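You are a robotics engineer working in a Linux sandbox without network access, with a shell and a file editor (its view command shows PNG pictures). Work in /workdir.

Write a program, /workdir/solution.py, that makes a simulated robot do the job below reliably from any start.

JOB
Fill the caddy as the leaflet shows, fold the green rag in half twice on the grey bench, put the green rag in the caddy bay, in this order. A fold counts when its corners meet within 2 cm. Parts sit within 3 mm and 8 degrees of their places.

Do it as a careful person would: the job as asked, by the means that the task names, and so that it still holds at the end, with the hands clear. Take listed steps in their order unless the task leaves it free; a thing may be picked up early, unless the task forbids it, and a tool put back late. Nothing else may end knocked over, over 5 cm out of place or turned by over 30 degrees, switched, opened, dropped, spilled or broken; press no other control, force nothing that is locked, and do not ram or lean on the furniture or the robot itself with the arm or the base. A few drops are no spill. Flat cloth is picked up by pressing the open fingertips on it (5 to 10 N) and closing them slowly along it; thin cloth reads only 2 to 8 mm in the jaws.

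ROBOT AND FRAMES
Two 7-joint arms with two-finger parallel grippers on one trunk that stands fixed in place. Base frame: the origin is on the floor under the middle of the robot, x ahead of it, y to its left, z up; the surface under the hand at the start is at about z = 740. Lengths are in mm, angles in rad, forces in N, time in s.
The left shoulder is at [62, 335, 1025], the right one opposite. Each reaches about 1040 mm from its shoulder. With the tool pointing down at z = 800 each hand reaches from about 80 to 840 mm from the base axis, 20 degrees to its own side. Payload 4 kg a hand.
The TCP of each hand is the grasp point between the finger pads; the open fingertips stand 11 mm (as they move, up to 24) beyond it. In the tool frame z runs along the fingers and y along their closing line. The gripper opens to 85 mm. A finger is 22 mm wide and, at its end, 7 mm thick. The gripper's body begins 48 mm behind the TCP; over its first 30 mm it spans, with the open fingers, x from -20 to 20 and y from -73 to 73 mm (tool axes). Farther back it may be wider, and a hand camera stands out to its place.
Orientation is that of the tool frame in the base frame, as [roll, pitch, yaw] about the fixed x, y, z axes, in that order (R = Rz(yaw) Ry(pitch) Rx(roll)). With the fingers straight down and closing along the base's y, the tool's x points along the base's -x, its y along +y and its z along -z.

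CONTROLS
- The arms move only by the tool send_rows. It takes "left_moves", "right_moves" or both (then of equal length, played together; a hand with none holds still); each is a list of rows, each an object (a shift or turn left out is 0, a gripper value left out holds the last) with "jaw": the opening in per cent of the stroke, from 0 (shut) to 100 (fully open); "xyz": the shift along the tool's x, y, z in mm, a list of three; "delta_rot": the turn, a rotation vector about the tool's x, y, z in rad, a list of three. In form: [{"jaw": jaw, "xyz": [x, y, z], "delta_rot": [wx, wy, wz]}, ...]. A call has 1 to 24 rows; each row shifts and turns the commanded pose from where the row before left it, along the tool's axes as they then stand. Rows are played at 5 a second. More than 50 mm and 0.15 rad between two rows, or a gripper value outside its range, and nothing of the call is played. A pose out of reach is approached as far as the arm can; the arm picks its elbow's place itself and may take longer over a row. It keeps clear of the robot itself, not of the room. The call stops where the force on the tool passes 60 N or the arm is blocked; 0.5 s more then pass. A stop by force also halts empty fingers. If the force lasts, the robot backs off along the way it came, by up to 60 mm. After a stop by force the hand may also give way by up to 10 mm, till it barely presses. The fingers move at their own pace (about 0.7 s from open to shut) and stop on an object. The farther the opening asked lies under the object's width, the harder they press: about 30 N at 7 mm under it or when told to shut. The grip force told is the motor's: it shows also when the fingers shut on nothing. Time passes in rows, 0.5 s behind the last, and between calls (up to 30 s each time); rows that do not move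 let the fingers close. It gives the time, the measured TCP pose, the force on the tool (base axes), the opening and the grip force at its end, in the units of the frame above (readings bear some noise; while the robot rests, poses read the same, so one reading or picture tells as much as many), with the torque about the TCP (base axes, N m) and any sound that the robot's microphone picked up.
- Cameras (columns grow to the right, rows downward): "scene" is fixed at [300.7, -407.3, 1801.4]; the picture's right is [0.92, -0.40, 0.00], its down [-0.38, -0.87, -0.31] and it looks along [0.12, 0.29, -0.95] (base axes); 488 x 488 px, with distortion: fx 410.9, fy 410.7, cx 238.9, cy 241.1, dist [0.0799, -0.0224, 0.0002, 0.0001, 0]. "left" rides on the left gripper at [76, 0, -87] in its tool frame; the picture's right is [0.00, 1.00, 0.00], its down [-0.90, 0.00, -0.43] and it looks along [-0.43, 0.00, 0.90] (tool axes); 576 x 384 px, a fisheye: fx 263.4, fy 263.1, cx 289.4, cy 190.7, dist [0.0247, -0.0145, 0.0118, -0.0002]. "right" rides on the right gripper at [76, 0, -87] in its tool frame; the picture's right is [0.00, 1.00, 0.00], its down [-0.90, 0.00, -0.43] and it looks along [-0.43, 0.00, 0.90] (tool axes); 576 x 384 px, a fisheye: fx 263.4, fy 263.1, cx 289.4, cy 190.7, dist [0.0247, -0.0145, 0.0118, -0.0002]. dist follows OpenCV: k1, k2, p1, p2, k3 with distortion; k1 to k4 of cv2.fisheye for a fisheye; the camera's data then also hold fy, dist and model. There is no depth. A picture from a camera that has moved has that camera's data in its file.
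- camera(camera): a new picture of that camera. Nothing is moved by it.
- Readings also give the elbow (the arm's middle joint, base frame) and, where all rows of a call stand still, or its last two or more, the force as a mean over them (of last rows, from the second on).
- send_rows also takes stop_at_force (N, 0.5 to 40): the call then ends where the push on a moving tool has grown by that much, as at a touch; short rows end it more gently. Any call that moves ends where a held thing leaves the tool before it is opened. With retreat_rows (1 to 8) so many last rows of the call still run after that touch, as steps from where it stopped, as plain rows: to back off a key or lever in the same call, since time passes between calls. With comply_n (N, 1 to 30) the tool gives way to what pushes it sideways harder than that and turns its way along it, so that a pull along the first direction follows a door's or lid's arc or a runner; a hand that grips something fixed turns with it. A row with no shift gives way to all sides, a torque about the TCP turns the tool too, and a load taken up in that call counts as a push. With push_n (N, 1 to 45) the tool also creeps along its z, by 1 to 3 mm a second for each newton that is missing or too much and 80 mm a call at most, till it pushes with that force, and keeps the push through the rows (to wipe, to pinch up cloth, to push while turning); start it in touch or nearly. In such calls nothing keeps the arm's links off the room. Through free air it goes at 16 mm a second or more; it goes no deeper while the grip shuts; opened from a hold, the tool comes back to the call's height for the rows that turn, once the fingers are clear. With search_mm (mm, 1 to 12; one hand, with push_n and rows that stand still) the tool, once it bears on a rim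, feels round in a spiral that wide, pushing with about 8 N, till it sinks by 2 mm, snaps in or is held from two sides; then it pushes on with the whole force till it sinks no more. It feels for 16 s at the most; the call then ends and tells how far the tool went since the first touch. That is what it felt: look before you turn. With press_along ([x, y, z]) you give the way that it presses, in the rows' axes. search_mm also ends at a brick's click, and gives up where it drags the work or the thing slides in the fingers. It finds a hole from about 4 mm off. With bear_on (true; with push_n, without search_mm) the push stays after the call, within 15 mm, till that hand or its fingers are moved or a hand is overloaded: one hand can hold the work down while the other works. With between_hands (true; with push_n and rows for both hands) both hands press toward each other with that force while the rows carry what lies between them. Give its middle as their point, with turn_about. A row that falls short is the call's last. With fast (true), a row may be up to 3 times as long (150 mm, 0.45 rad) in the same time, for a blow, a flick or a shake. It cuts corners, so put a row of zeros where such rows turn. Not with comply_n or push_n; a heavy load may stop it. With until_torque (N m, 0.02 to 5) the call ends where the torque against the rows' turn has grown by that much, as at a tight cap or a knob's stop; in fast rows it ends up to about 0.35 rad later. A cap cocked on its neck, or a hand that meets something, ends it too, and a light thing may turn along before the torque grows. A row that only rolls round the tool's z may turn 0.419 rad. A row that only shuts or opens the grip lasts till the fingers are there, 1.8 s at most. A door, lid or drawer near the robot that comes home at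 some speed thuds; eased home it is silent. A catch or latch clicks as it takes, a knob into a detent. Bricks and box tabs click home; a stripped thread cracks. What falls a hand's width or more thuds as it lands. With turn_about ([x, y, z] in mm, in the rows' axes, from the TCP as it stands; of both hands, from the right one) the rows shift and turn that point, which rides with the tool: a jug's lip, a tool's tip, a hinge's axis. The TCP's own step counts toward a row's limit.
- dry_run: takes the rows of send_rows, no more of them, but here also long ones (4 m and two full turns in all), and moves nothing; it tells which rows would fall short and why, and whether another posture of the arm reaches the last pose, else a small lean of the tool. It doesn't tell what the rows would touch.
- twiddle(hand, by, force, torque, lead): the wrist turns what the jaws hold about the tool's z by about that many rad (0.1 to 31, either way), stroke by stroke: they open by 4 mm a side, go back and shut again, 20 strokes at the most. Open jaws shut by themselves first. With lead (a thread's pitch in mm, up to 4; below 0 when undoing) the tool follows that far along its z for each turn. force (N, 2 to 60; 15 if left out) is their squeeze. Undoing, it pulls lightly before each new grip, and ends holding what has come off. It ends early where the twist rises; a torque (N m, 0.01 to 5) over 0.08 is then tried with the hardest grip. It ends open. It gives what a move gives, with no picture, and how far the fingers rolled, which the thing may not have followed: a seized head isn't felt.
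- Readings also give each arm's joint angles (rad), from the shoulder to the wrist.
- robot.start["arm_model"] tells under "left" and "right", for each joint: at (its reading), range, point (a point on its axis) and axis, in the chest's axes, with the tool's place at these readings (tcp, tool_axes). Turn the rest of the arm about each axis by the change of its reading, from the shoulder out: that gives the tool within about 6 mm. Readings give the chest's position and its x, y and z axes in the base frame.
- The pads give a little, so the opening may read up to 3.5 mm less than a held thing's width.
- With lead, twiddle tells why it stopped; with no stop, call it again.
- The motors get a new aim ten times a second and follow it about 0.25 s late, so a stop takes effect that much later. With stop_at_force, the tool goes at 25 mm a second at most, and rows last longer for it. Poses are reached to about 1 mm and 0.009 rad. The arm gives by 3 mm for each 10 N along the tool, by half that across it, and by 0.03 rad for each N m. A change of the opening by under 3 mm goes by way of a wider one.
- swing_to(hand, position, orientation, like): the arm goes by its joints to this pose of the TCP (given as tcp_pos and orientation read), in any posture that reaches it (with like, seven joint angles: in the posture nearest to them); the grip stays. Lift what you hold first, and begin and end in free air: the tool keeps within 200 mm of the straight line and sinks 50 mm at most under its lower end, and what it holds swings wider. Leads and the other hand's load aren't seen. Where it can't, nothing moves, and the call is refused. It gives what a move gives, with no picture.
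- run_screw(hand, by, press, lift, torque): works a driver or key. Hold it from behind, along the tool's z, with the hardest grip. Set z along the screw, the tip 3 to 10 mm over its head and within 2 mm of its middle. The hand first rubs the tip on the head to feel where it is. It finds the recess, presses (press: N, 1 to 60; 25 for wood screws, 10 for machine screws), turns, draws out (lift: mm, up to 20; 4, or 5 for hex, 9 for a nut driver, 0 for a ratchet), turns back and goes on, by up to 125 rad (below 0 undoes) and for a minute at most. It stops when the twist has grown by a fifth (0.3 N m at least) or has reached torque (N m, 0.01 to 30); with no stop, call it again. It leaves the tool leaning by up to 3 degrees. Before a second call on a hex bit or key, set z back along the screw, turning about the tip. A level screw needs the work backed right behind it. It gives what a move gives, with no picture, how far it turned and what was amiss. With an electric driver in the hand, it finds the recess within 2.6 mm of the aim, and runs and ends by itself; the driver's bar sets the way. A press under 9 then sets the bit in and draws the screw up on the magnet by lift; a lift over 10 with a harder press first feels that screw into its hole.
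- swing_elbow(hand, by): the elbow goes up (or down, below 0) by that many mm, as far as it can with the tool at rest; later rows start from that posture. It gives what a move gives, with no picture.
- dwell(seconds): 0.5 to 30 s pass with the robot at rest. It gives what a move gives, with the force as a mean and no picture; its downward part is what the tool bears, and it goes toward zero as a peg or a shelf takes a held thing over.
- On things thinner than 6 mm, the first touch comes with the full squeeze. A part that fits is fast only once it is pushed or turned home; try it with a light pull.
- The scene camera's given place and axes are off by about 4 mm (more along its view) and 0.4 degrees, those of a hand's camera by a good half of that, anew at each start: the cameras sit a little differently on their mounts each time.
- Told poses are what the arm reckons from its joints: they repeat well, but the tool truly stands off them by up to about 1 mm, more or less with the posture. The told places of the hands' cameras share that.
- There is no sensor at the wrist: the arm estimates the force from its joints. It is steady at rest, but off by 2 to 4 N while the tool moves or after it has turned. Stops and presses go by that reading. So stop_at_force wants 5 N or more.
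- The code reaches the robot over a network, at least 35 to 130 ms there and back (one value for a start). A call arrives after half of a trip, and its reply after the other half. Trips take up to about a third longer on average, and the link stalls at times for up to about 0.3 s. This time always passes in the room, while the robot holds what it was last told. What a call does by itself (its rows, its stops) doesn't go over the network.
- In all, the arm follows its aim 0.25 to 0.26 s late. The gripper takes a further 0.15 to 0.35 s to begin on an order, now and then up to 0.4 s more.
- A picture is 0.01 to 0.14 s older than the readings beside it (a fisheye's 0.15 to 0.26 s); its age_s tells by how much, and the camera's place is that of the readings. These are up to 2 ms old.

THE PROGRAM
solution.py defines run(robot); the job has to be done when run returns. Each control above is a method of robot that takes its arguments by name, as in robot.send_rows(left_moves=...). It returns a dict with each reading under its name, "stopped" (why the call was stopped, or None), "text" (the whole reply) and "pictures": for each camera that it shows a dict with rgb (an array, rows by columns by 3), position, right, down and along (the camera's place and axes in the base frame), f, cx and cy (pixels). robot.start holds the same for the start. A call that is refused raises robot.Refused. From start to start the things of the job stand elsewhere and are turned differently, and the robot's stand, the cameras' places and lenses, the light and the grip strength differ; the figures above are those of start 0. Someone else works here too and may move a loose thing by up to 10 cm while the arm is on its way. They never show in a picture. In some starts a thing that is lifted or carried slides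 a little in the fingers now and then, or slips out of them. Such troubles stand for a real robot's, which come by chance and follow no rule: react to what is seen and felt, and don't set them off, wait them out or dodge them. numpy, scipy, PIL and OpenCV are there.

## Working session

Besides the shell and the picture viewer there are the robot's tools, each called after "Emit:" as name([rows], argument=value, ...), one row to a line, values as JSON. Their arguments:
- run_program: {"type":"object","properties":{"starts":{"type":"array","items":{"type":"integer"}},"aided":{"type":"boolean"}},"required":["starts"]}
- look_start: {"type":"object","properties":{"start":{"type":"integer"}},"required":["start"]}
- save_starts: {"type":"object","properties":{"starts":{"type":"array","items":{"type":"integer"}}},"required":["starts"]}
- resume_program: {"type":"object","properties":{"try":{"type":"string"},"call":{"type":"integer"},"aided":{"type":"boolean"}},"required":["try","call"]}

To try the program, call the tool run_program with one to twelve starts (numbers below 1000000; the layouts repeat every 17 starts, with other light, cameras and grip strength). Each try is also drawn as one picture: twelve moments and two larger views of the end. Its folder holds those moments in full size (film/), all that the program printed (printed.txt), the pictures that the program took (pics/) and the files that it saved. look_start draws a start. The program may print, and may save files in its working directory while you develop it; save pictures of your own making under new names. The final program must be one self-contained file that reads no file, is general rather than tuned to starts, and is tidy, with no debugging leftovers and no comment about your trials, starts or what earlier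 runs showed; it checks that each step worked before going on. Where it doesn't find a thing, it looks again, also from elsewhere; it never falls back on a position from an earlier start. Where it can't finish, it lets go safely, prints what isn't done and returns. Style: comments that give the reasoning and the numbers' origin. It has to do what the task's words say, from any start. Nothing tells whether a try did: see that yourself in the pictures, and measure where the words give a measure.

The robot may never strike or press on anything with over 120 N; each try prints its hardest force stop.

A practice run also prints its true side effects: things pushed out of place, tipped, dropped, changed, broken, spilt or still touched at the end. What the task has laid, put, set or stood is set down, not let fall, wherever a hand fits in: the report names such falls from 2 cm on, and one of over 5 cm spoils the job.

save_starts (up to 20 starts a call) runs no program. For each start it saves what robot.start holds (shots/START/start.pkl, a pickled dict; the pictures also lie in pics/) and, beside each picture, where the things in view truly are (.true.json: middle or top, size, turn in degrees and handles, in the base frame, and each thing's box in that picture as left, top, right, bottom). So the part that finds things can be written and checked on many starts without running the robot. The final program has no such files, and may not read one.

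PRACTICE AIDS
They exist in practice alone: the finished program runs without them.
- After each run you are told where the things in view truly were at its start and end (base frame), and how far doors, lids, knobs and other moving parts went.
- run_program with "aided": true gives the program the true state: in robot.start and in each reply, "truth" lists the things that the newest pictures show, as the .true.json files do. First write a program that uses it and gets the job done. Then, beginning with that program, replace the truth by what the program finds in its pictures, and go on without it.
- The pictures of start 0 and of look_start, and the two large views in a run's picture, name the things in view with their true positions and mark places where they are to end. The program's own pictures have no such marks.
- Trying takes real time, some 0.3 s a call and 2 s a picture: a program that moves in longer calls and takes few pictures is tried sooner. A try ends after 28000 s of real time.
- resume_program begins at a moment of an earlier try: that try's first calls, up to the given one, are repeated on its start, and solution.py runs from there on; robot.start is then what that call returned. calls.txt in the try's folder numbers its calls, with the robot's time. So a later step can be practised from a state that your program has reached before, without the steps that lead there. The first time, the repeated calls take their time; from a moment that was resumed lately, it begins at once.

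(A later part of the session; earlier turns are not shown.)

```bash
cd /workdir/dev; cat p10_geom.py p20_motion.py
```

```text
import contextlib
import functools
import itertools

import cv2
import numpy as np
from scipy import ndimage
from scipy.optimize import least_squares
from scipy.spatial.transform import Rotation

AHEAD, LEFT, UP = np.eye(3)
BENCH = 740.0  # height of the bench top, as the task tells it


# ---------------------------------------------------------------- geometry

def unit(v):
    v = np.asarray(v, float)
    return v / max(np.linalg.norm(v), 1e-12)


def norm(v):
    return float(np.linalg.norm(v))


def wrap(angle):
    return (angle + np.pi) % (2 * np.pi) - np.pi


def heading(angle):
    return np.array([np.cos(angle), np.sin(angle), 0.0])


def angle_of(v):
    return float(np.arctan2(v[1], v[0]))


def at_height(p, z):
    return np.array([p[0], p[1], z], float)


def turn(rotvec):
    return cv2.Rodrigues(np.asarray(rotvec, float))[0]


def rotvec_of(R):
    return Rotation.from_matrix(R).as_rotvec()


def tool_down(side, lean=0.0, roll=0.0):
    """Tool axes with the fingers down and the camera towards heading `side`.

    `lean` tips the wrist towards the camera's side, `roll` towards tool y.
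    """
    x = heading(side)
    R = np.column_stack([x, np.cross(-UP, x), -UP])
    return R @ turn([0, -lean, 0]) @ turn([roll, 0, 0])


class View:
    """One picture with its lens model."""

    def __init__(self, pic, mount=np.zeros(6)):
        self.rgb = np.ascontiguousarray(pic["rgb"])
        self.h, self.w = self.rgb.shape[:2]
        u, _, vt = np.linalg.svd(np.column_stack([pic["right"], pic["down"], pic["along"]]))
        self.told = np.array(pic["position"], float), u @ vt
        self.remount(mount)
        self.f = np.array([pic["f"], pic.get("fy", pic["f"])], float)
        self.c = np.array([pic["cx"], pic["cy"]], float)
        self.fisheye = pic.get("model") == "fisheye"
        self.k = np.array(pic.get("dist", np.zeros(5)), float)
        # 1 where the room shows: inside the lens's circle and not behind the robot.
        self.clear = (cv2.blur(self.rgb.max(2), (5, 5)) > 3).astype(np.float32)

    def remount(self, mount):
        """Correct the told place by a shift and a turn in the camera's own axes."""
        pos, R = self.told
        self.pos, self.R = pos + R @ mount[:3], R @ turn(mount[3:])

    def _bend(self, t):
        k, s = self.k, t * t
        if self.fisheye:
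            return t * (1 + s * (k[0] + s * (k[1] + s * (k[2] + s * k[3]))))
        return t * (1 + s * (k[0] + s * (k[1] + s * k[4])))

    def project(self, points):
        q = (np.asarray(points, float) - self.pos) @ self.R
        r = np.maximum(np.hypot(q[..., 0], q[..., 1]), 1e-9)
        t = np.minimum(np.arctan2(r, q[..., 2]), 1.6 if self.fisheye else 1.1)
        t = self._bend(t if self.fisheye else np.tan(t))
        return q[..., :2] * (t / r)[..., None] * self.f + self.c

    def rays(self, pixels):
        m = (np.asarray(pixels, float) - self.c) / self.f
        r = np.maximum(np.hypot(m[..., 0], m[..., 1]), 1e-9)
        t = r.copy()
        for _ in range(6):
            t = t * r / self._bend(t)
        t = t if self.fisheye else np.arctan(t)
        d = np.concatenate([m * (np.sin(t) / r)[..., None], np.cos(t)[..., None]], -1)
        return d @ self.R.T

    def on_plane(self, pixels, z):
        d = self.rays(pixels)
        return self.pos + d * ((z - self.pos[2]) / np.minimum(d[..., 2], -1e-3))[..., None]

    def hide(self, balls, margin=10):
        """Mark what balls (x, y, z, radius) cover, and a margin (px) round it."""
        for ball in balls:
            ray = ball[:3] - self.pos
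            if ray @ self.R[:, 2] > 0.35 * norm(ray) and norm(ray) > 1.5 * ball[3]:
                radius = self.f[0] * np.arcsin(ball[3] / norm(ray)) + margin
                cv2.circle(self.clear, self.project(ball[:3]).astype(int).tolist(), int(radius), 0, -1)

    def smooth(self):
        return cv2.GaussianBlur(self.rgb.astype(np.float32), (0, 0), 0.7)

    def tone(self):
        """Colour against the bench's: log ratios red/green and blue/green, and log brightness.

        Cast and exposure differ from camera to camera and the light falls off
        across the bench, so brightness is taken against the bench nearby.
        """
        red, green, blue = np.moveaxis(np.log(self.smooth + 40), 2, 0)
        tone = np.dstack([red - green, blue - green, (red + green + blue) / 3])
        spots = self.on_plane(np.dstack(np.meshgrid(np.arange(0, self.w, 4), np.arange(0, self.h, 4))), BENCH)
        small = tone[::4, ::4]
        bench = (np.abs(spots[..., :2] - [540, -120]) < [190, 500]).all(2) & (self.clear[::4, ::4] > 0)
        grey = np.array([0, 0, 5.1])
        for within in ([0.13, 0.16, 0.6], [0.06, 0.07, 0.45], [0.04, 0.05, 0.35]):
            like = bench & (np.abs(small - grey) < within).all(2)
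            grey = np.median(small[like], axis=0) if like.sum() > 30 else grey
        weight = like.astype(np.float32)
        light = cv2.GaussianBlur(weight * (small[..., 2] - grey[2]), (0, 0), 12)
        light /= cv2.GaussianBlur(weight, (0, 0), 12) + 0.01
        tone[..., 2] -= cv2.resize(light, (self.w, self.h))
        return (tone - grey).astype(np.float32)


def sample(image, pixels):
    """Bilinear values of an image at an array of (column, row) places."""
    pixels = np.asarray(pixels, np.float32)
    flat = pixels.reshape(-1, 2)
    width = 1024  # cv2.remap takes no map side of 32767 or more
    padded = np.zeros(((len(flat) // width + 1) * width, 2), np.float32)
    padded[:len(flat)] = flat
    out = cv2.remap(image, padded.reshape(-1, width, 2), None, cv2.INTER_LINEAR)
    out = out.reshape((-1,) + image.shape[2:])[:len(flat)]
    return out.reshape(pixels.shape[:-1] + image.shape[2:])


class Arm:
    """Kinematics of one arm from the model that the robot tells."""

    def __init__(self, model, chest, chest_axes):
        C = np.array(chest_axes, float).T
        self.q0 = np.array(model["at"], float)
        self.range = np.array(model["range"], float)
        self.points = np.array(model["point"], float) @ C.T + chest
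        self.axes = np.array([unit(a) for a in model["axis"]]) @ C.T
        self.tcp = C @ np.array(model["tcp"], float) + chest
        u, _, vt = np.linalg.svd(C @ np.array(model["tool_axes"], float).T)
        self.tool = u @ vt

    def forward(self, q):
        """TCP, tool axes, and each joint's point and axis."""
        R, t = np.eye(3), np.zeros(3)
        points, axes = np.empty((7, 3)), np.empty((7, 3))
        for i in range(7):
            points[i], axes[i] = R @ self.points[i] + t, R @ self.axes[i]
            step = turn(axes[i] * (q[i] - self.q0[i]))
            R, t = step @ R, step @ (t - points[i]) + points[i]
        return R @ self.tcp + t, R @ self.tool, points, axes

    def solve(self, p, R, q, upright=0.0, steps=40):
        """Joint angles near q for a pose, or None.

        With `upright` the spare freedom is used to raise the elbow.
        """
        q = np.array(q, float)
        low, high = self.range[:, 0] + 0.04, self.range[:, 1] - 0.04
        for i in range(steps):
            at, axes_at, points, axes = self.forward(q)
            error = np.concatenate([(p - at) / 300, cv2.Rodrigues(R @ axes_at.T)[0].ravel()])
            free = upright if i < steps - 8 else 0.0
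            if norm(error) < 1e-3 and not free:
                return q
            J = np.vstack([np.cross(axes, at - points).T / 300, axes.T])
            inverse = J.T @ np.linalg.inv(J @ J.T + 1e-3 * np.eye(6))
            dq = inverse @ error
            if free:
                rise = np.zeros(7)
                rise[:3] = np.cross(axes[:3], points[3] - points[:3])[:, 2] / 300
                dq += free * (np.eye(7) - inverse @ J) @ rise
            q = np.clip(q + dq * min(1.0, 0.4 / max(np.abs(dq).max(), 1e-9)), low, high)
        return None


# --------------------------------------------------------------- obstacles

class Box:
    def __init__(self, foot, size, axes=np.eye(3)):
        self.half, self.axes = np.array(size, float) / 2, axes
        self.middle = foot + axes[:, 2] * self.half[2]

    def distance(self, points):
        d = np.abs((points - self.middle) @ self.axes) - self.half
        return np.linalg.norm(np.maximum(d, 0), axis=-1) + np.minimum(d.max(-1), 0)


class Rod:
    def __init__(self, foot, axis, length, radius):
        self.axis, self.half, self.radius = axis, length / 2, radius
        self.middle = foot + axis * self.half

    def distance(self, points):
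        along = (points - self.middle) @ self.axis
        out = np.linalg.norm(points - self.middle - along[..., None] * self.axis, axis=-1)
        a, b = np.abs(along) - self.half, out - self.radius
        return np.hypot(np.maximum(a, 0), np.maximum(b, 0)) + np.minimum(np.maximum(a, b), 0)


class Room:
    """What is known to stand about, as named lists of solids."""

    def __init__(self):
        self.solids = {}

    def gap(self, balls, touching=()):
        """Least distance of balls (x, y, z, radius) from the solids, and whose it is."""
        gaps = [(float((solid.distance(balls[..., :3]) - balls[..., 3]).min()), name)
                for name, solids in self.solids.items() if name not in touching
                for solid in solids]
        return min(gaps, default=(np.inf, None))


# ------------------------------------------------------------------ motion

class Trouble(Exception):
    """A step went wrong in a way that calls for a new look and a new try."""


class Blocked(Trouble):
    """A move cannot be made; nothing has moved."""


def toward(way, angle):
    """The level rotation vector that tips fingers which point down towards a way."""
    return np.cross(way, UP) * angle


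def split_pose(R):
    """Tool axes as (level rotation vector that tips the tool, camera side)."""
    axis = np.cross(-UP, R[:, 2])
    tip = unit(axis) * np.arctan2(norm(axis), -R[2, 2])
    return tip, angle_of(turn(-tip) @ R[:, 0])


def join_pose(tip, side):
    return turn(tip) @ tool_down(side)


def finger_length(width):
    """How far the fingertips stand beyond the TCP: 11 mm open, 24 mm shut, on an arc."""
    return float(np.interp(width, [0, 20, 42, 65, 85], [24.5, 24, 22.5, 18, 11]))


def gripper_balls(width):
    """The hand as balls (x, y, z, radius) in the tool frame, fingers first."""
    end, y = finger_length(width), width / 2
    half = [(x, y + 3.5, end - d, 3.5) for x in (-7.5, 0, 7.5) for d in (3.5, 11, 19, 27, 35)]
    for x in (-7, 7):  # the links bulge outwards behind the 38 mm long pads
        half += [(x, y + 8, end - 46, 9), (x, y + 17, end - 61, 13), (x, y / 2 + 35, end - 78, 14),
                 (x, 54, -78, 17)]
    half += [(0, 24, -68, 20), (56, 25, -153, 29)]
    body = [(0, 0, -68, 20), (0, 0, -108, 41), (0, 0, -145, 41), (0, 0, -185, 39),
            (0, 0, -225, 39), (0, 0, -265, 41), (0, 0, -310, 48),
            (83, 0, -100, 21), (55, 0, -115, 20), (56, 0, -153, 29), (-45, 0, -104, 21)]
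    half = np.array(half, float)
    return np.vstack([half, half * [1, -1, 1, 1], body])


class Goal:
    """A pose that a hand passes, with the speed (mm/s), opening and clearance of the way there."""

    def __init__(self, p, R=None, jaw=None, speed=220.0, clearance=None):
        self.p, self.R, self.jaw, self.speed = np.array(p, float), R, jaw, speed
        self.clearance = clearance


class Hand:
    STROKE = 85.0
    UPPER, FORE, WRIST = 420.8, 314.4, 309.5  # link lengths of the told arm model
    SHUT = finger_length(0)

    def __init__(self, rig, name):
        self.rig, self.name = rig, name
        start = rig.robot.start
        self.arm = Arm(start["arm_model"][name], np.array(start["chest position"]),
                       start["chest axes"])
        self.shoulder = self.arm.points[1]
        self.mount = np.zeros(6)  # how its camera sits off the told place
        self.load = np.empty((0, 4))  # what it holds, as balls in the tool frame

    def read(self, key):
        return np.array(self.rig.readings[f"{self.name}_{key}"], float)

    p = property(lambda self: self.read("tcp_pos"))
    R = property(lambda self: Rotation.from_euler("xyz", self.read("orientation")).as_matrix())
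    q = property(lambda self: self.read("joint angles"))
    force = property(lambda self: self.read("force"))
    width = property(lambda self: float(self.read("gripper_width")))
    tip = property(lambda self: self.p + self.SHUT * self.R[:, 2])
    side = property(lambda self: split_pose(self.R)[1])

    def bearing(self, p):
        return angle_of(np.asarray(p) - self.shoulder)

    def elbow(self, wrist):
        """The elbow's highest place for a place of the wrist."""
        line = wrist - self.shoulder
        d = np.clip(norm(line), 150, self.UPPER + self.FORE - 1)
        along = (d * d + self.UPPER ** 2 - self.FORE ** 2) / (2 * d)
        u = unit(line)
        return self.shoulder + along * u + np.sqrt(self.UPPER ** 2 - along ** 2) * unit(UP - u[2] * u)

    def ease(self, p, R):
        """Least margin (rad) that the elbow-up posture keeps at a pose.

        Outside it the wrist flips over or a joint meets its stop (the told
        ranges, less a little), and the arm then swings its elbow into the room.
        """
        wrist = p - self.WRIST * R[:, 2]
        line = wrist - self.shoulder
        if not 200 < norm(line) < self.UPPER + self.FORE - 1:
            return -1.0
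        elbow = self.elbow(wrist)
        along = unit(wrist - elbow)
        across = heading(angle_of(line) + np.pi / 2)
        fold = np.arccos(along @ unit(elbow - self.shoulder))
        bend = np.arccos(np.clip(R[:, 2] @ along, -1, 1))
        swivel = np.arctan2(R[:, 2] @ across, R[:, 2] @ np.cross(across, along))
        roll = np.arctan2(along @ R[:, 1], along @ R[:, 0])
        return float(min(fold - 0.4, 2.4 - fold, bend - 0.25, 1.97 - bend, 1.5 - abs(swivel),
                         2.75 - abs(roll), (norm(line[:2]) - 130) / 200))

    def posture(self, p, R):
        """The elbow-up joint angles for a pose, or None if it is out of reach."""
        seed = [self.arm.axes[0, 2] * self.bearing(p - self.WRIST * R[:, 2]),
                0.6, 0.0, 1.3, 0.0, 1.2, 0.0]
        _, axes, _, joint_axes = self.arm.forward(seed)
        seed[6] = np.sign(joint_axes[6, 2]) * wrap(split_pose(R)[1] - split_pose(axes)[1])
        return self.arm.solve(p, R, seed, upright=0.5)

    def balls(self, p, R, width, elbow=None, laden=True):
        """Hand, load and arm as balls in the base frame; the elbow is up unless it is given."""
        hand = np.vstack([gripper_balls(width)] + [self.load] * laden)
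        hand[:, :3] = p + hand[:, :3] @ R.T
        wrist = p - self.WRIST * R[:, 2]
        elbow = self.elbow(wrist) if elbow is None else elbow
        return np.vstack([hand, np.linspace([*wrist, 46], [*elbow, 50], 8),
                          np.linspace([*elbow, 52], [*self.shoulder, 52], 9)])

    body = property(lambda self: self.balls(self.p, self.R, self.width, self.read("elbow")))

    def raise_elbow(self):
        """Move by move the elbow drifts sideways, in the end into the wall."""
        if norm(self.read("elbow") - self.elbow(self.p - self.WRIST * self.R[:, 2])) > 70:
            with contextlib.suppress(Trouble):
                self.rig.call("swing_elbow", hand=self.name, by=200)

    def least_lean(self, place, side, along=None, tilt=np.zeros(3)):
        """The most upright pose with this camera side that the arm takes easily.

        `place` gives the TCP for given tool axes. The tool is tipped by `tilt`
        and leans in the upright plane of heading `along` (else of the shoulder).
        """
        along = self.bearing(place(tool_down(side))) if along is None else along
        for lean in sorted(np.arange(-0.9, 0.91, 0.03), key=abs):
            R = join_pose(tilt + toward(heading(along), lean), side)
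            if self.ease(place(R), R) > 0.08:
                return place(R), R
        raise Blocked(f"the {self.name} hand cannot reach {np.round(place(tool_down(side)))}")

    def tip_at(self, point, side=None, speed=200.0, jaw=None, **leaning):
        """The goal that brings the shut fingertips to a point."""
        pose = self.least_lean(lambda R: point - self.SHUT * R[:, 2],
                               self.side if side is None else side, **leaning)
        return Goal(*pose, jaw=jaw, speed=speed)

    def shifted(self, by, speed=200.0, jaw=None):
        """The goal that shifts the fingertips and turns the tool no more than it must."""
        try:
            return self.tip_at(self.tip + by, speed=speed, jaw=jaw, tilt=split_pose(self.R)[0])
        except Blocked:
            return Goal(self.p + by, jaw=jaw, speed=speed)

    def aim(self, target, distance, side):
        """The goal from which the camera sees a target clear of the fingers."""
        camera, sight = np.array([76, 0, -87.0]), np.array([-np.sin(0.1), 0, np.cos(0.1)])
        return Goal(*self.least_lean(lambda R: target - R @ (camera + distance * sight), side))

    def legs(self, goals):
        """Start and end of each leg as (place, tip, side).

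        Turns go round the way that keeps the last joint off its stops, which
        lie where the camera faces the shoulder.
        """
        q = self.q
        _, R, _, axes = self.arm.forward(np.append(q[:6], 0.0))
        mid = self.bearing(self.p) + wrap(split_pose(R)[1] - self.bearing(self.p))
        wound = mid - q[6] * float(axes[6] @ R[:, 2])
        last = (self.p, split_pose(self.R)[0], wound + wrap(self.side - wound))
        out = []
        for goal in goals:
            tip, side = last[1:]
            if goal.R is not None:
                tip, side = split_pose(goal.R)
                mid = self.bearing(goal.p - self.WRIST * goal.R[:, 2])
                near = last[2] + wrap(side - last[2])
                side = near if abs(near - last[2]) < 0.3 else mid + wrap(side - mid)
            out.append((last, (goal.p, tip, side)))
            last = out[-1][1]
        return out

    def go(self, *goals, **options):
        return self.rig.go({self: goals}, **options)

    def highest(self, p, R, limit):
        """The highest place over p, up to a limit, at which the arm still takes these axes."""
        places = (at_height(p, z) for z in np.arange(limit, p[2], -15))
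        return next((place for place in places if self.ease(place, R) > 0), p)

    def travel(self, goal, jaw=None):
        """Go to a goal by the lowest way that is free: up, across and down."""
        self.raise_elbow()
        low, high = sorted((self.p[2], goal.p[2]))
        inner = at_height((self.p + goal.p) / 2 * [1, 0.7, 0], low)  # room to turn in, off the wall
        for clearance, detour, rise in itertools.product((12, 3), (0, 1), (0, 35, 80, 130, 190)):
            stops = [(inner, self.R), (inner, goal.R)] * detour + [(goal.p, goal.R)]
            route = [Goal(self.highest(self.p, self.R, high + rise), speed=150)]
            route += [Goal(self.highest(p, R, high + rise), R, jaw, clearance=clearance) for p, R in stops]
            with contextlib.suppress(Blocked):
                return self.go(*route, Goal(goal.p, goal.R, speed=120))
        raise Blocked(f"the {self.name} hand finds no way to {np.round(goal.p)}")

    def view(self, target, distance, sides):
        """Look at a target with the camera on the first of these sides that can be reached."""
        for side in sides:
            with contextlib.suppress(Blocked):
                self.travel(self.aim(target, distance, side))
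                return self.look()
        raise Blocked(f"the {self.name} hand cannot look at {np.round(target)}")

    def grip(self, width):
        return self.rig.send({self: [{"jaw": 100 * width / self.STROKE}]})

    def look(self):
        self.rig.wait(0.5)  # a picture is up to 0.26 s older than its pose
        view = View(self.rig.call("camera", camera=self.name)["pictures"][self.name], self.mount)
        view.hide(self.body[:len(gripper_balls(0))], 5)
        view.hide(next(hand for hand in self.rig.hands if hand is not self).body)
        return view


class Rig:
    """The robot: both hands, the latest readings and what it knows of the room."""

    def __init__(self, robot):
        self.robot = robot
        self.readings = dict(robot.start)
        self.left, self.right = Hand(self, "left"), Hand(self, "right")
        self.hands = (self.left, self.right)
        self.room = Room()

    def call(self, control, **arguments):
        try:
            reply = getattr(self.robot, control)(**arguments)
        except self.robot.Refused as refusal:
            raise Trouble(f"{control} was refused: {refusal}") from None
        self.readings.update(reply)
        return reply

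    def wait(self, seconds):
        self.call("dwell", seconds=seconds)

    def send(self, rows, **options):
        """Play rows, 24 to a call; gives the reason of a stop, or None."""
        for i in range(0, max(map(len, rows.values())), 24):
            moves = {hand.name + "_moves": r[i:i + 24] for hand, r in rows.items()}
            stopped = self.call("send_rows", **moves, **options)["stopped"]
            if stopped:
                return stopped
        return None

    def gap(self, moving, touching=()):
        """Least clearance, and from what, of the moving hands {hand: balls}."""
        a, b = (moving[hand] if hand in moving else hand.body for hand in self.hands)
        between = np.linalg.norm(a[:, None, :3] - b[:, :3], axis=2) - a[:, None, 3] - b[:, 3]
        return min((float(between.min()) - 10, "other arm"),
                   self.room.gap(np.vstack(list(moving.values())), touching))

    def path(self, plan):
        """Row by row, poses {hand: (p, R, width)} through goals, and the clearance asked there."""
        legs = {hand: hand.legs(goals) for hand, goals in plan.items()}
        width = {hand: hand.width for hand in plan}
        for i in range(len(next(iter(plan.values())))):
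            count = 1
            for hand, goals in plan.items():
                a, b = legs[hand][i]
                turning = np.hypot(norm(b[1] - a[1]), b[2] - a[2])
                step = min(goals[i].speed / 5, 48.0)  # 5 rows a second, 50 mm and 0.15 rad a row
                count = max(count, int(np.ceil(max(norm(b[0] - a[0]) / step, turning / 0.125))))
                width[hand] = width[hand] if goals[i].jaw is None else goals[i].jaw
            for t in np.arange(1, count + 1) / count:
                poses = {}
                for hand in plan:
                    p, tip, side = (a + t * (b - a) for a, b in zip(*legs[hand][i]))
                    poses[hand] = (p, join_pose(tip, side), width[hand])
                yield poses, next(iter(plan.values()))[i].clearance

    def rows(self, plan, touching=()):
        """The rows for a plan; raises Blocked if hand or arm would hit something on it.

        The arm follows rows with the least turn of its joints, which foretells the elbow's way.
        """
        before = {hand: (hand.p, hand.R, hand.width) for hand in plan}
        joints = {hand: hand.q for hand in plan}
        least = min(self.gap({hand: hand.body for hand in plan}, touching)[0] - 1, 0)
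        rows = {hand: [] for hand in plan}
        for poses, clearance in self.path(plan):
            moving = {}
            for hand, (p, R, width) in poses.items():
                q = hand.arm.solve(p, R, joints[hand])
                if q is None and clearance is not None:
                    raise Blocked("the way is out of reach")
                joints[hand] = joints[hand] if q is None else q
                moving[hand] = hand.balls(p, R, width, hand.arm.forward(joints[hand])[2][3])
                p0, R0, width0 = before[hand]
                row = {"xyz": (R0.T @ (p - p0)).tolist(), "delta_rot": rotvec_of(R0.T @ R).tolist()}
                rows[hand].append(row if width == width0 else {**row, "jaw": 100 * width / Hand.STROKE})
            gap, name = self.gap(moving, touching)
            if gap < (least if clearance is None else clearance):
                raise Blocked(f"the way is blocked by the {name}")
            before = poses
        return rows

    def go(self, plan, touching=(), **options):
        """Lead one or both hands through their goals; gives the reason of a stop asked for."""
        stopped = self.send(self.rows(plan, touching), **options)
        if stopped and "stop_at_force" not in options:
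            raise Trouble(stopped)
        if not stopped and any(norm(hand.p - goals[-1].p) > 25 for hand, goals in plan.items()):
            raise Trouble("a move fell short")
        return stopped
```

```bash
cd /workdir/dev; sed -n 280,420p p50_rag.py
```

```text
    near = property(lambda self: max(self.site.front + 35, 330))
    low = property(lambda self: self.site.caddy.left)
    high = property(lambda self: self.site.left)
    mid = property(lambda self: min(self.low + 235, (self.low + self.high) / 2 + 5))

    # -- moves

    def look_down(self, hand, x, y, distance, side=0.0, z=BENCH + 2):
        goal = hand.aim(np.array([x, y, BENCH]), distance, side)
        try:
            hand.go(hand.shifted(UP * max(900 - hand.tip[2], 0), jaw=60), goal)
        except Blocked:
            hand.travel(goal, jaw=60)
        return Sheet(hand.look(), z)

    def make_room(self, room):
        """The right hand waits high up, so far right of the caddy's left end."""
        right = self.right
        aside = right.tip_at(np.array([self.near + 60, max(self.low - room, -520), 1050]), 0.6, jaw=60)
        if norm(right.p - aside.p) > 20:
            try:
                right.go(right.shifted(UP * max(930 - right.tip[2], 0) - 20 * LEFT), aside)
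            except Blocked:
                self.site.retreat()
                right.travel(aside)

    def see(self, x, y, distance, room=170, z=BENCH + 2):
        self.make_room(room)
        return self.look_down(self.left, x, y, distance, z=z)

    def holds(self, choice):
        """Holds for (hand, place, ridge, tilt), on the bench or in the bay; raises Blocked if unfit."""
        holds = []
        for hand, p, *way in choice:
            on_table = p[0] > self.site.front + 275 and p[1] < self.high + 150
            if p[0] < self.site.front + 25 or (p[1] > self.high - 25 and not on_table):
                raise Blocked("there is no bench under the fingers")
            holds.append(Hold(hand, at_height(p, BENCH + Caddy.FLOOR * self.site.caddy.covers(p)), *way))
        return holds

    def approach(self, holds):
        height = 220 if max(hold.hand.tip[2] for hold in holds) > BENCH + 120 else 45
        return self.rig.rows({hold.hand: hold.approach(height) for hold in holds}, self.GROUND)

    def pinch(self, holds, push):
        """Close on the cloth and lift it a little."""
        rig, hands = self.rig, [hold.hand for hold in holds]
        stopped = rig.send(self.approach(holds))
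        if stopped:
            raise Trouble(stopped)
        closing = [{"jaw": 100 * width / Hand.STROKE} for width in (*np.linspace(Hold.WIDTH, 0, 9), 0)]
        rig.send(dict.fromkeys(hands, closing[:1] * 3), push_n=push)
        rig.send(dict.fromkeys(hands, closing), push_n=push)
        rig.send(rig.rows({hand: [hand.shifted(18 * UP, 70)] for hand in hands}, list(self.site.solids)))
        rig.send(dict.fromkeys(hands, [{"jaw": 0}]))

    def take(self, choices):
        """Pinch at the first choice that the hands can reach; tells whether there was one.

        A miss is tried again with more push, within the 5 to 10 N that the task tells.
        """
        for choice in choices:
            with contextlib.suppress(Blocked):
                holds = self.holds(choice)
                self.approach(holds)
                break
        else:
            return False
        self.pinch(holds, 6.5)
        for hold, push in itertools.product(holds, (8, 9.5)):
            if hold.hand.width < self.HELD:
                hold.hand.grip(Hold.WIDTH)
                self.pinch([hold], push)
        if min(hold.hand.width for hold in holds) < self.HELD:
            raise Trouble("the fingers missed the cloth")
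        return True

    def let_go(self, *hands, sweep=2 * UP, width=32):
        """Open and rise; a sweep first tips a standing crease over."""
        self.rig.send({hand: [{"jaw": 100 * width / Hand.STROKE}] for hand in hands})
        self.rig.go({hand: [hand.shifted(sweep, 80), hand.shifted(sweep + 70 * UP)] for hand in hands},
                    touching=self.GROUND)

    def slip_off(self, hand):
        """Open a little and draw a slanted hand back from under the cloth."""
        hand.grip(13)
        back = -40 * hand.R[:, 2]
        hand.go(hand.shifted(back, 50), hand.shifted(back + 60 * UP), touching=self.GROUND)

    @staticmethod
    def apart(span):
        """The lean that keeps the hands' bodies clear of each other at a span."""
        return float(np.interp(span, [90, 200], [0.36, 0.0]))

    def across(self, a, b):
        """The choice, if any, of pinches for both hands at two points with the pleats on their line.

        The left arm can reach over the right one, but not the other way round.
        """
        a, b = sorted((a, b), key=lambda p: -p @ heading(1.0))
        e, lean = unit(a - b), self.apart(norm(a - b))
        if e @ heading(1.0) > 0.2 and norm(a - b) > 90:
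            yield (self.left, a, e, toward(-e, lean)), (self.right, b, e, toward(e, lean))

    def abreast(self, span, *places, left_at=None):
        """Both hands, `span` apart across the robot, through (x, height, speed).

        From where they stand they wheel round their middle, so the span is kept.
        """
        left, right = self.left, self.right
        y = max(self.mid, self.low + 50 + span / 2) if left_at is None else left_at - span / 2
        stops = [(np.array([x, y, BENCH + z]), np.pi / 2, speed) for x, z, speed in places]
        middle, angle = (left.tip + right.tip) / 2, angle_of(left.tip - right.tip)
        for t in np.linspace(1, 0, int(abs(angle - np.pi / 2) / 0.4) + 2)[1:-1]:
            stops.insert(0, (middle + t * (stops[-len(places)][0] - middle),
                             angle + t * (np.pi / 2 - angle), places[0][2]))
        self.rig.go({hand: [hand.tip_at(p + way * span / 2 * heading(side), side, speed,
                                        tilt=toward(-way * heading(side), self.apart(span)))
                            for p, side, speed in stops]
                     for hand, way in ((left, 1), (right, -1))}, touching=self.GROUND)

    def lay_out(self, hang=245.0, end=None, way=1, left_at=None):
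        """Lift what both hands hold, draw it taut and lay it down trailing, ahead (1) or back (-1).

        The hands end at x = `end`. At first they go on much faster than down:
        that drags the lower edge flat, whose corners would else be rolled under.
        """
        rig, left, right = self.rig, self.left, self.right
        end = self.near + 275 if end is None else end
        start, span = end - way * (hang + 62), max(norm(left.tip - right.tip) - 10, 88)
        rig.go({hand: [hand.shifted(70 * UP, 150)] for hand in rig.hands}, touching=self.GROUND)
        self.abreast(span, (start + 45 * way, hang + 55, 180))
        pull = [{"xyz": (left.R.T @ LEFT * 10).tolist()}] * int((430 - span) / 10 + 1)
        taut = rig.send({left: pull}, stop_at_force=5.5)
        span = max(norm(left.tip - right.tip) - 7, 88)
        if not taut or min(left.width, right.width) < 0.6:
            raise Trouble("the rag slipped")
        self.abreast(span, (start, hang + 30, 150), left_at=left_at)
        rig.wait(1.0)
        self.abreast(span, (start, hang + 12, 120), (start + 90 * way, hang - 25, 120), (end, 13, 120),
                     left_at=left_at)
```

```bash
cd /workdir/dev; cat p38_site.py; cat dbg.py dbg_rag.py t_site.py t_rag.py var.sh
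```

```text
# ---------------------------------------------------------------- the site

class Site:
    """The bench and what stands on it, as the hands' cameras find them."""

    def __init__(self, rig):
        self.rig, self.solids = rig, rig.room.solids
        self.parts = [Part(name) for name in SHAPES]
        self.caddy = None
        self.filled = []  # names of the parts that sit in their holes

    def survey(self):
        rig = self.rig
        for hand in rig.hands:
            self.go_home(hand)
        left, right = rig.left.look(), rig.right.look()
        self.find_bench(left, right)
        self.find_caddy(right)
        views = self.overview()
        self.find_leaflet(views)
        self.calibrate(rig.right, [right] + views)
        self.go_home(rig.right, -450)
        self.calibrate(rig.left, [left])
        self.go_home(rig.left)
        self.find_bench(left, right)

    def go_home(self, hand, y=None):
        """High over the bench's middle, elbow up and the camera facing ahead."""
        y = (300 if hand is self.rig.left else -300) if y is None else y
        hand.travel(hand.tip_at(np.array([450.0, y, 1060.0]), 0.0), jaw=Hand.STROKE)
        q = hand.posture(hand.p, hand.R)
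        if q is not None and np.abs(q - hand.q).max() > 0.8:
            self.rig.call("swing_to", hand=hand.name, position=hand.p.tolist(),
                          orientation=hand.read("orientation").tolist(), like=q.tolist())

    def retreat(self, but=None):
        """Bring the hands home from wherever they are; what blocks them is left in short steps."""
        hands = [hand for hand in reversed(self.rig.hands) if hand is not but]
        for _ in range(8):
            for hand in [hand for hand in hands if hand.tip[2] > BENCH + 40]:
                with contextlib.suppress(Trouble):
                    self.go_home(hand)
                    hands.remove(hand)
            if not hands:
                return
            for hand in hands:
                other = next(other for other in self.rig.hands if other is not hand)
                away, back = unit((hand.p - other.p) * [1, 1, 0]), -hand.R[:, 2]
                for way in (back + away / 3, UP, UP + away, away, unit(hand.shoulder - hand.p)):
                    with contextlib.suppress(Trouble):
                        hand.go(hand.shifted(50 * unit(way), 120), touching=["bench", "bay"])
                        break

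    def looks(self, hand, places, distance, sides):
        """Views of places (behind the bench's front, y), as far as the hand can take them."""
        for x, y in places:
            with contextlib.suppress(Blocked):
                yield hand.view(np.array([self.front + x, y, BENCH]), distance, sides)

    def find_bench(self, left, right):
        """Each edge is sought outwards from under the hands."""
        self.front = 440 - bench_edge(left, np.array([440, 80, BENCH]), -AHEAD, 300 * LEFT)
        self.left = 300 + bench_edge(left, np.array([self.front + 15, 300, BENCH]), LEFT, 200 * AHEAD)
        self.wall = -480 - bench_edge(right, np.array([self.front + 15, -480, BENCH]), -LEFT, 280 * AHEAD)
        # The bench is 830 mm deep; a table as high adjoins it from 245 mm behind its front.
        self.solids.update({
            "bench": [Box([self.front + 415, (self.left + self.wall) / 2, BENCH - 40],
                          [830, self.left - self.wall, 40])],
            "next table": [Box([self.front + 645, self.left + 405, BENCH - 40], [800, 800, 40])],
            "wall": [Box([700, self.wall - 50, 0], [2000, 100, 2500])]})

    def set_caddy(self, R, t):
        self.caddy = Caddy(R, t)
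        self.solids.update(self.caddy.solids())
        for part in self.parts:
            if part.name in self.filled:
                part.foot, part.axis = self.caddy.seat(part.name), UP
                self.note(part)

    def find_caddy(self, *views):
        """Find the caddy anywhere on the bench: in the views given, else in new ones.

        The holes tell its ends apart. Once those are known, its outline will do.
        """
        shape, yaws = Caddy.shape(), np.arange(60) * np.pi / 30
        if self.caddy:
            shape, yaws = Caddy.shape(Caddy.HOLES), self.caddy.yaw + np.arange(-10, 11) * np.pi / 30
        fresh = self.looks(self.rig.right, ((200, -120), (130, -20), (300, -260)), 430, (0.0, 0.7, -0.7))
        for view in itertools.chain(views, fresh):
            seen, R, t = hunt([view], shape, np.array([self.front + 240, -100, 0]), (210, 330), yaws)
            if seen > 0.55:
                return self.set_caddy(R, t)
        raise Trouble("the caddy is not in view")

    def track_caddy(self, view):
        """Follow the caddy's small shifts; tells whether it is still there."""
        _, R, t = settle([view], Caddy.shape(self.filled), self.caddy.R, self.caddy.t)
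        there = evidence([view], Caddy.shape(Caddy.HOLES), R, t)[0] > 0.35
        if there:
            self.set_caddy(R, t)
        return there

    def overview(self, sides=(0.0, 0.7, -0.7)):
        """Four views of the bench's right half; the last ones also show the leaflet's foot."""
        y = self.caddy.t[1]
        places = ((110, y - 170), (110, self.wall + 180), (310, self.wall + 180), (340, y - 130))
        return list(self.looks(self.rig.right, places, 410, sides))

    def find_leaflet(self, views):
        fresh = self.looks(self.rig.right, ((380, -150), (380, -300)), 480, (0.0, 0.7, -0.7))
        for group in itertools.chain([views], ([view] for view in fresh)):
            seen, R, t = hunt(group, leaflet_shape(), np.array([self.front + 400, -200, 0]), (160, 300),
                              np.linspace(-0.7, 0.7, 23))
            if seen > 0.4:
                leaning = R @ axes_along(LEAFLET_UP)
                self.solids["leaflet"] = [Box(t + 20 * leaning[:, 0], [40, 420, 297], leaning),
                                          Box(t + 120 * R[:, 0], [150, 420, 100], R)]
                return
        raise Trouble("the leaflet is not in view")

    def calibrate(self, hand, views):
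        """Find how a camera sits on its mount: only then do all its views of the caddy agree.

        The views turn and shift, as turning about one point would leave the camera's roll open.
        """
        for distance, side, y in ((300, -1.4, 40), (220, 1.4, -40)):
            target = self.caddy.point(-100, y, Caddy.DECK)
            views = views + [hand.view(target, distance, hand.bearing(target) + side * np.array([1, 0.6, 0]))]
        R, t = self.caddy.R, self.caddy.t

        def pose(x):
            for view in views:
                view.remount(x[3:])
            return turn(UP * x[2]) @ R, t + [x[0], x[1], 0]

        # The task tells the mounts' errors: some 2 mm, more along the view, and 0.25 degrees.
        shape = Caddy.shape(self.filled)
        x = fit(views, shape, pose, np.array([10, 10, 0.1, 3, 3, 5, 0.004, 0.004, 0.004]), (7, 5, 3, 2))
        if min(evidence([view], shape, *pose(x))[0] for view in views[-2:]) < 0.4:
            raise Trouble("the caddy has moved between two pictures")
        hand.mount = x[3:]
        self.set_caddy(*pose(x))

    def note(self, part):
        """Enter a part, as it now stands, among the obstacles."""
        self.solids[part.name] = [] if part.foot is None else part.solids()

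    def seated(self, part, *views):
        """Whether a part shows in its hole, which leaves it no room to be 3 mm or 8 degrees off."""
        places = [lattice(self.caddy.seat(part.name) + z * UP, 2, 1) for z in (-1.5, 0, 1.5)]
        return search(views, part.shape.sunk(), [np.eye(3)], np.vstack(places), 2)[0] > 0.3

    def spot_parts(self, parts, views, near=None):
        """Find parts in some views; the grey bottle comes last, as its cap is like the others'."""
        def allowed(points):
            taken = [solid.distance(points) < 6 for name in (*SHAPES, "leaflet")
                     for solid in self.solids.get(name, [])]
            return (((near or self.solids["bench"][0]).distance(points * [1, 1, 0] + BENCH * UP) < 25)
                    & (points[..., 0] < self.front + 560) & ~np.any(taken, axis=0))

        for part in parts:
            self.solids.pop(part.name, None)
        for part in sorted(parts, key=lambda part: part.name == "grey bottle"):
            part.find(views, allowed, self.caddy)
            if part.seen > Part.SEEN:
                self.note(part)

    def find_parts(self):
        """Find all loose parts. Doubtful ones get a closer look, missing ones a look from elsewhere."""
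        hand, parts = self.rig.right, [part for part in self.parts if part.name not in self.filled]
        for attempt, sides in enumerate(((0.0, 0.7, -0.7), (1.4, 0.7, 0.0), (-1.4, -0.7, 0.0))):
            views = self.overview(sides)
            if attempt:
                places = ((300, self.caddy.t[1] + 80), (110, self.caddy.t[1] + 80))
                views += self.looks(hand, places, 410, sides)
            elif not self.track_caddy(views[0]):
                self.find_caddy(*views[:1])
            self.spot_parts(parts, views)
            if "board" not in self.solids:
                self.find_board(views)
            for part in parts:
                if part.foot is not None and part.seen < Part.SURE:
                    place = [part.middle[:2] - [self.front, 0]]
                    close = [view for side in (-1, 1) for view in self.looks(
                        hand, place, 300, hand.bearing(part.foot) + side * np.array([1.2, 0.6, 0]))]
                    self.spot_parts([part], close or views, Rod(at_height(part.middle, BENCH), UP, 1, 55))
            parts = [part for part in parts if part.seen <= Part.SEEN]
            for part in parts:
                part.foot = None
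            if not parts:
                return

    def find_board(self, views):
        """The brush starts in a socket near the middle of the bottle board."""
        brush = next(part for part in self.parts if part.name == "brush")
        if brush.seen > Part.SEEN:
            seen, R, t = hunt(views, board_shape(), brush.foot, 15, np.arange(30) * np.pi / 30)
            self.solids["board"] = [Box(t, [190, 130, Part.BOARD], R)] * (seen > 0.4)
            self.solids["socket"] = [Rod(brush.foot, UP, 18, 10)]

    def free_spots(self, near):
        """Bare places on the bench to set a part down, the nearest first."""
        spots = lattice(np.array([self.front + 280, self.wall + 330, BENCH]), (215, 240), 24)
        others = [solid for name, solids in self.solids.items() if name != "bench" for solid in solids]
        spots = spots[np.min([solid.distance(spots + 5 * UP) for solid in others], axis=0) > 48]
        return spots[np.argsort(np.linalg.norm(spots - near, axis=1))]


# ---- development hooks (not part of the final program)
import time as _time, pickle as _pickle, json as _json, traceback as _tb
_T0=_time.time()
np.set_printoptions(precision=1,suppress=True,linewidth=200)
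_N=[0]; _K=[0]; _TRUTH={}
_oldcall=Rig.call
_LOG=open('log.jsonl','w'); _OUT=open('out.txt','w'); _print=print
def print(*a,**k): _print(*a,file=_OUT,flush=True)
def _call(self,control,**a):
    _N[0]+=1
    rep=_oldcall(self,control,**a)
    for t in rep.get('truth') or []: _TRUTH[t['name']]=t
    if rep.get('stopped') and 'as was asked' not in rep['stopped']: print(f'  !{_N[0]} STOP',rep['stopped'][:160])
    if control=='send_rows':
        extra=[k+': '+str(v) for k,v in rep.items() if not k.startswith(('head pan','left_','right_','chest','truth','pictures','text','stopped','clock')) and 'joints allow' not in k and not k.startswith(('stop','hardest'))]
        if extra: print(f'  !{_N[0]}',[e.replace('approached as far as the arm can','').replace('(1 is at the shoulder)','')[:200] for e in extra])
    rec={k:v for k,v in rep.items() if k not in('pictures','text')}
    rec['n']=_N[0]; rec['control']=control; rec['real']=round(_time.time()-_T0,1)
    rec['args']={k:v for k,v in a.items() if not k.endswith('_moves')}
    if control=='camera':
        _K[0]+=1; _pickle.dump((rep['pictures'][a['camera']],rep.get('truth'),{**{k:v for k,v in self.readings.items() if k.startswith(('left_','right_'))},'mount':getattr(self,a['camera']).mount if a['camera']!='scene' else None}),open(f"v{_K[0]:03d}_{_N[0]}{a['camera'][0]}.pkl",'wb'))
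    _LOG.write(_json.dumps(rec,default=str)+'\n'); _LOG.flush()
    return rep
Rig.call=_call
_oldinit=Rig.__init__
def _init(self,robot): _pickle.dump({k:v for k,v in robot.start.items() if k!='pictures'},open('start.pkl','wb')); _oldinit(self,robot)
Rig.__init__=_init
def T(rig,name):
    for t in rig.readings.get('truth') or []: _TRUTH[t['name']]=t
    return _TRUTH.get(name)
def note(rig,*a): print(f"[{_N[0]} v{_K[0]} t={rig.readings['clock']:.0f}]",*a)
def corners(rig):
    t=T(rig,'green rag'); return np.array(t['own_corners']) if t else None
def spread4(rig):
    c=corners(rig); d=np.linalg.norm(c[:,None,:2]-c[None,:,:2],axis=2); o=np.argsort(c[:,2]); r=(c-c.mean(0)).round().astype(int)
    return f"max {d.max():.0f} x {r[:,0].tolist()} y {r[:,1].tolist()} z {(c[:,2]-740).astype(int).tolist()}"
def hook(cls,name,after=None,before=None):
    old=getattr(cls,name)
    def new(self,*a,**k):
        if before: before(self,*a,**k)
        r=old(self,*a,**k)
        if after: after(self,r,*a,**k)
        return r
    setattr(cls,name,new)
def _take(s,r,holds,push):
    c=corners(s.rig); out=[]
    for h in holds:
        w=h.hand.width
        d=np.linalg.norm(c-h.hand.tip,axis=1); out.append(f"{h.hand.name[0].upper()} w{w} c{d.argmin()}@{d.min():.0f}")
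    note(s.rig,'pinch',push,*out)
hook(RagWork,'pinch',_take)
hook(RagWork,'lay_out',lambda s,r,*a,**k: note(s.rig,f'laid span {norm(s.left.tip-s.right.tip):.0f} open {T(s.rig,"green rag")["lies_open"]}',s.left.width,s.right.width))
hook(RagWork,'open_up',before=lambda s,*a: note(s.rig,'OPEN'))
def _half(s,r):
    c=corners(s.rig); o=np.argsort(c[:,1]); out=[]
    under=s.__dict__.get('_near')
    for i,j in (o[:2],o[2:]):
        if under is not None and i in under: i,j=j,i
        out.append((c[i]-c[j])[:2].astype(int).tolist())
    s._order=o
    note(s.rig,'HALF top-bottom',out,'z',(c[:,2]-740).astype(int).tolist(),np.round(r[0].rectangle()[2:],2),np.round(s.breadths).astype(int).tolist())
hook(RagWork,'half',_half)
def _once(s):
    ends=[s.right.tip,s.left.tip]; e=unit((ends[1]-ends[0])*[1,1,0]); n=np.cross(e,UP)
    c=corners(s.rig); o=np.argsort(c@n)[:2]; s._near=list(o)
    note(s.rig,'FOLD1',round(angle_of(e),1),[round(float((ends[np.argmin([norm(p-c[i]) for p in ends])]-c[i])@n)) for i in np.argsort(c@n)])
hook(RagWork,'fold_once',before=_once)
def _f2(s):
    c=corners(s.rig); o=s.__dict__.get('_order',np.arange(4))
    return f"fixed-moved {(c[o[:2]].mean(0)-c[o[2:]].mean(0)).round().astype(int).tolist()} "+spread4(s.rig)
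hook(RagWork,'slip_off',lambda s,r,h,*a: note(s.rig,'off',_f2(s)),lambda s,h,*a: note(s.rig,'held',h.width,_f2(s)))
hook(RagWork,'quarter',lambda s,r,sh: note(s.rig,'QUARTER',np.round(sh.rectangle()[2:],2),np.round(s.breadths).astype(int).tolist(),_f2(s)))
hook(RagWork,'bay_goals',lambda s,r,h: note(s.rig,'BAY',round(h),s.left.width))
def _stowed(s,r):
    t=T(s.rig,'green rag'); note(s.rig,'STOWED',spread4(s.rig),'centre',np.array(t['centre'])-s.site.caddy.bay,t.get('size'),t['lies_open'])
hook(RagWork,'stow',_stowed)
LAST,BROLL,SHIFT=VAR[:3]

def _peek(s,r,*a):
    s.rig.call('camera',camera='left'); note(s.rig,'stroked',spread4(s.rig))
def _peek0(s,*a):
    s.rig.call('camera',camera='left'); note(s.rig,'unstroked',spread4(s.rig))
hook(RagWork,'stroke',_peek,_peek0)
hook(RagWork,'take_overhang',lambda s,r,e,o,j: note(s.rig,'OVER jut',round(j),s.left.width))
_LAY=[[725, -20, 492, -81, -95, 811, -142, -83], [775, -70, 553, -85, 72, 873, -187, -80], [775, -70, 552, 28, 104, 870, -170, -71], [675, -170, 438, -218, 102, 762, -254, -90], [625, -20, 414, -33, 79, 701, -119, -96], [775, -170, 495, -194, 78, 813, -254, -79], [775, -70, 551, -118, -97, 847, -185, -100], [725, -120, 503, -161, 74, 818, -218, -100], [775, -120, 525, -154, 66, 852, -236, -95], [725, -120, 487, -159, 96, 739, -217, -86], [675, -220, 469, -215, -79, 762, -331, -86], [775, -120, 535, -97, -99, 825, -234, -91], [725, -70, 489, -94, 72, 779, -157, -92], [625, -70, 386, -133, 111, 710, -179, -76], [775, -170, 512, -195, -91, 857, -284, -96], [775, -70, 530, -130, 178, 853, -194, -90], [775, -120, 547, -159, -97, 853, -209, -107]]
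def virtual_fill(site):
    site.filled=list(SHAPES); site.set_caddy(site.caddy.R,site.caddy.t)
def true_site(rig,k):
    bx,by,cx,cy,ca,lx,ly,la=_LAY[k]; site=Site(rig)
    site.front,site.left,site.wall=bx-415,by+620,by-620
    site.solids.update({"bench":[Box([bx,by,700],[830,1240,40])],"wall":[Box([700,site.wall-50,0],[2000,100,2500])],"next table":[Box([site.front+645,site.left+405,700],[800,800,40])]})
    site.set_caddy(turn(UP*np.radians(ca)),np.array([cx,cy,740.])); virtual_fill(site)
    R=turn(UP*np.radians(la+90)); f=np.array([lx,ly,740.])-R[:,0]*67; leaning=R@axes_along(LEAFLET_UP)
    site.solids["leaflet"]=[Box(f+20*leaning[:,0],[40,420,297],leaning),Box(f+120*R[:,0],[150,420,100],R)]
    return site
class Enough(Exception): pass
def layout(rig):
    c=T(rig,'paint caddy')
    if c is None: rig.right.look(); c=T(rig,'paint caddy')
    return int(np.argmin([abs(l[2]-c['centre'][0])+abs(l[3]-c['centre'][1])+abs(l[4]-c['yaw']) for l in _LAY]))
def run(robot):
    rig=Rig(robot)
    try:
        k=layout(rig); site=true_site(rig,k); site.filled=[]
        for h in rig.hands: site.go_home(h)
        w=RagWork(rig,site); note(rig,'layout',k)
        def late(s,x,y,d,**k):
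            if rig.readings['clock']>VAR[3] and d>400: raise Enough
        hook(RagWork,'see',before=late)
        for attempt in range(12):
            try:
                w.spread(); w.fold_once(); w.fold_again(); w.stow(); w.check_stowed(); note(rig,'END',spread4(rig))
            except Trouble as e: w.recover(e)
    except Trouble as e: note(rig,'TROUBLE',e)
    except Enough: note(rig,'TIME')
    except Exception: print(_tb.format_exc()[-900:])
cd /workdir/dev; echo "VAR=$1" > var.py; shift; ./mk.sh p10_geom.py p20_motion.py dbg.py arm.py var.py "$@"
```

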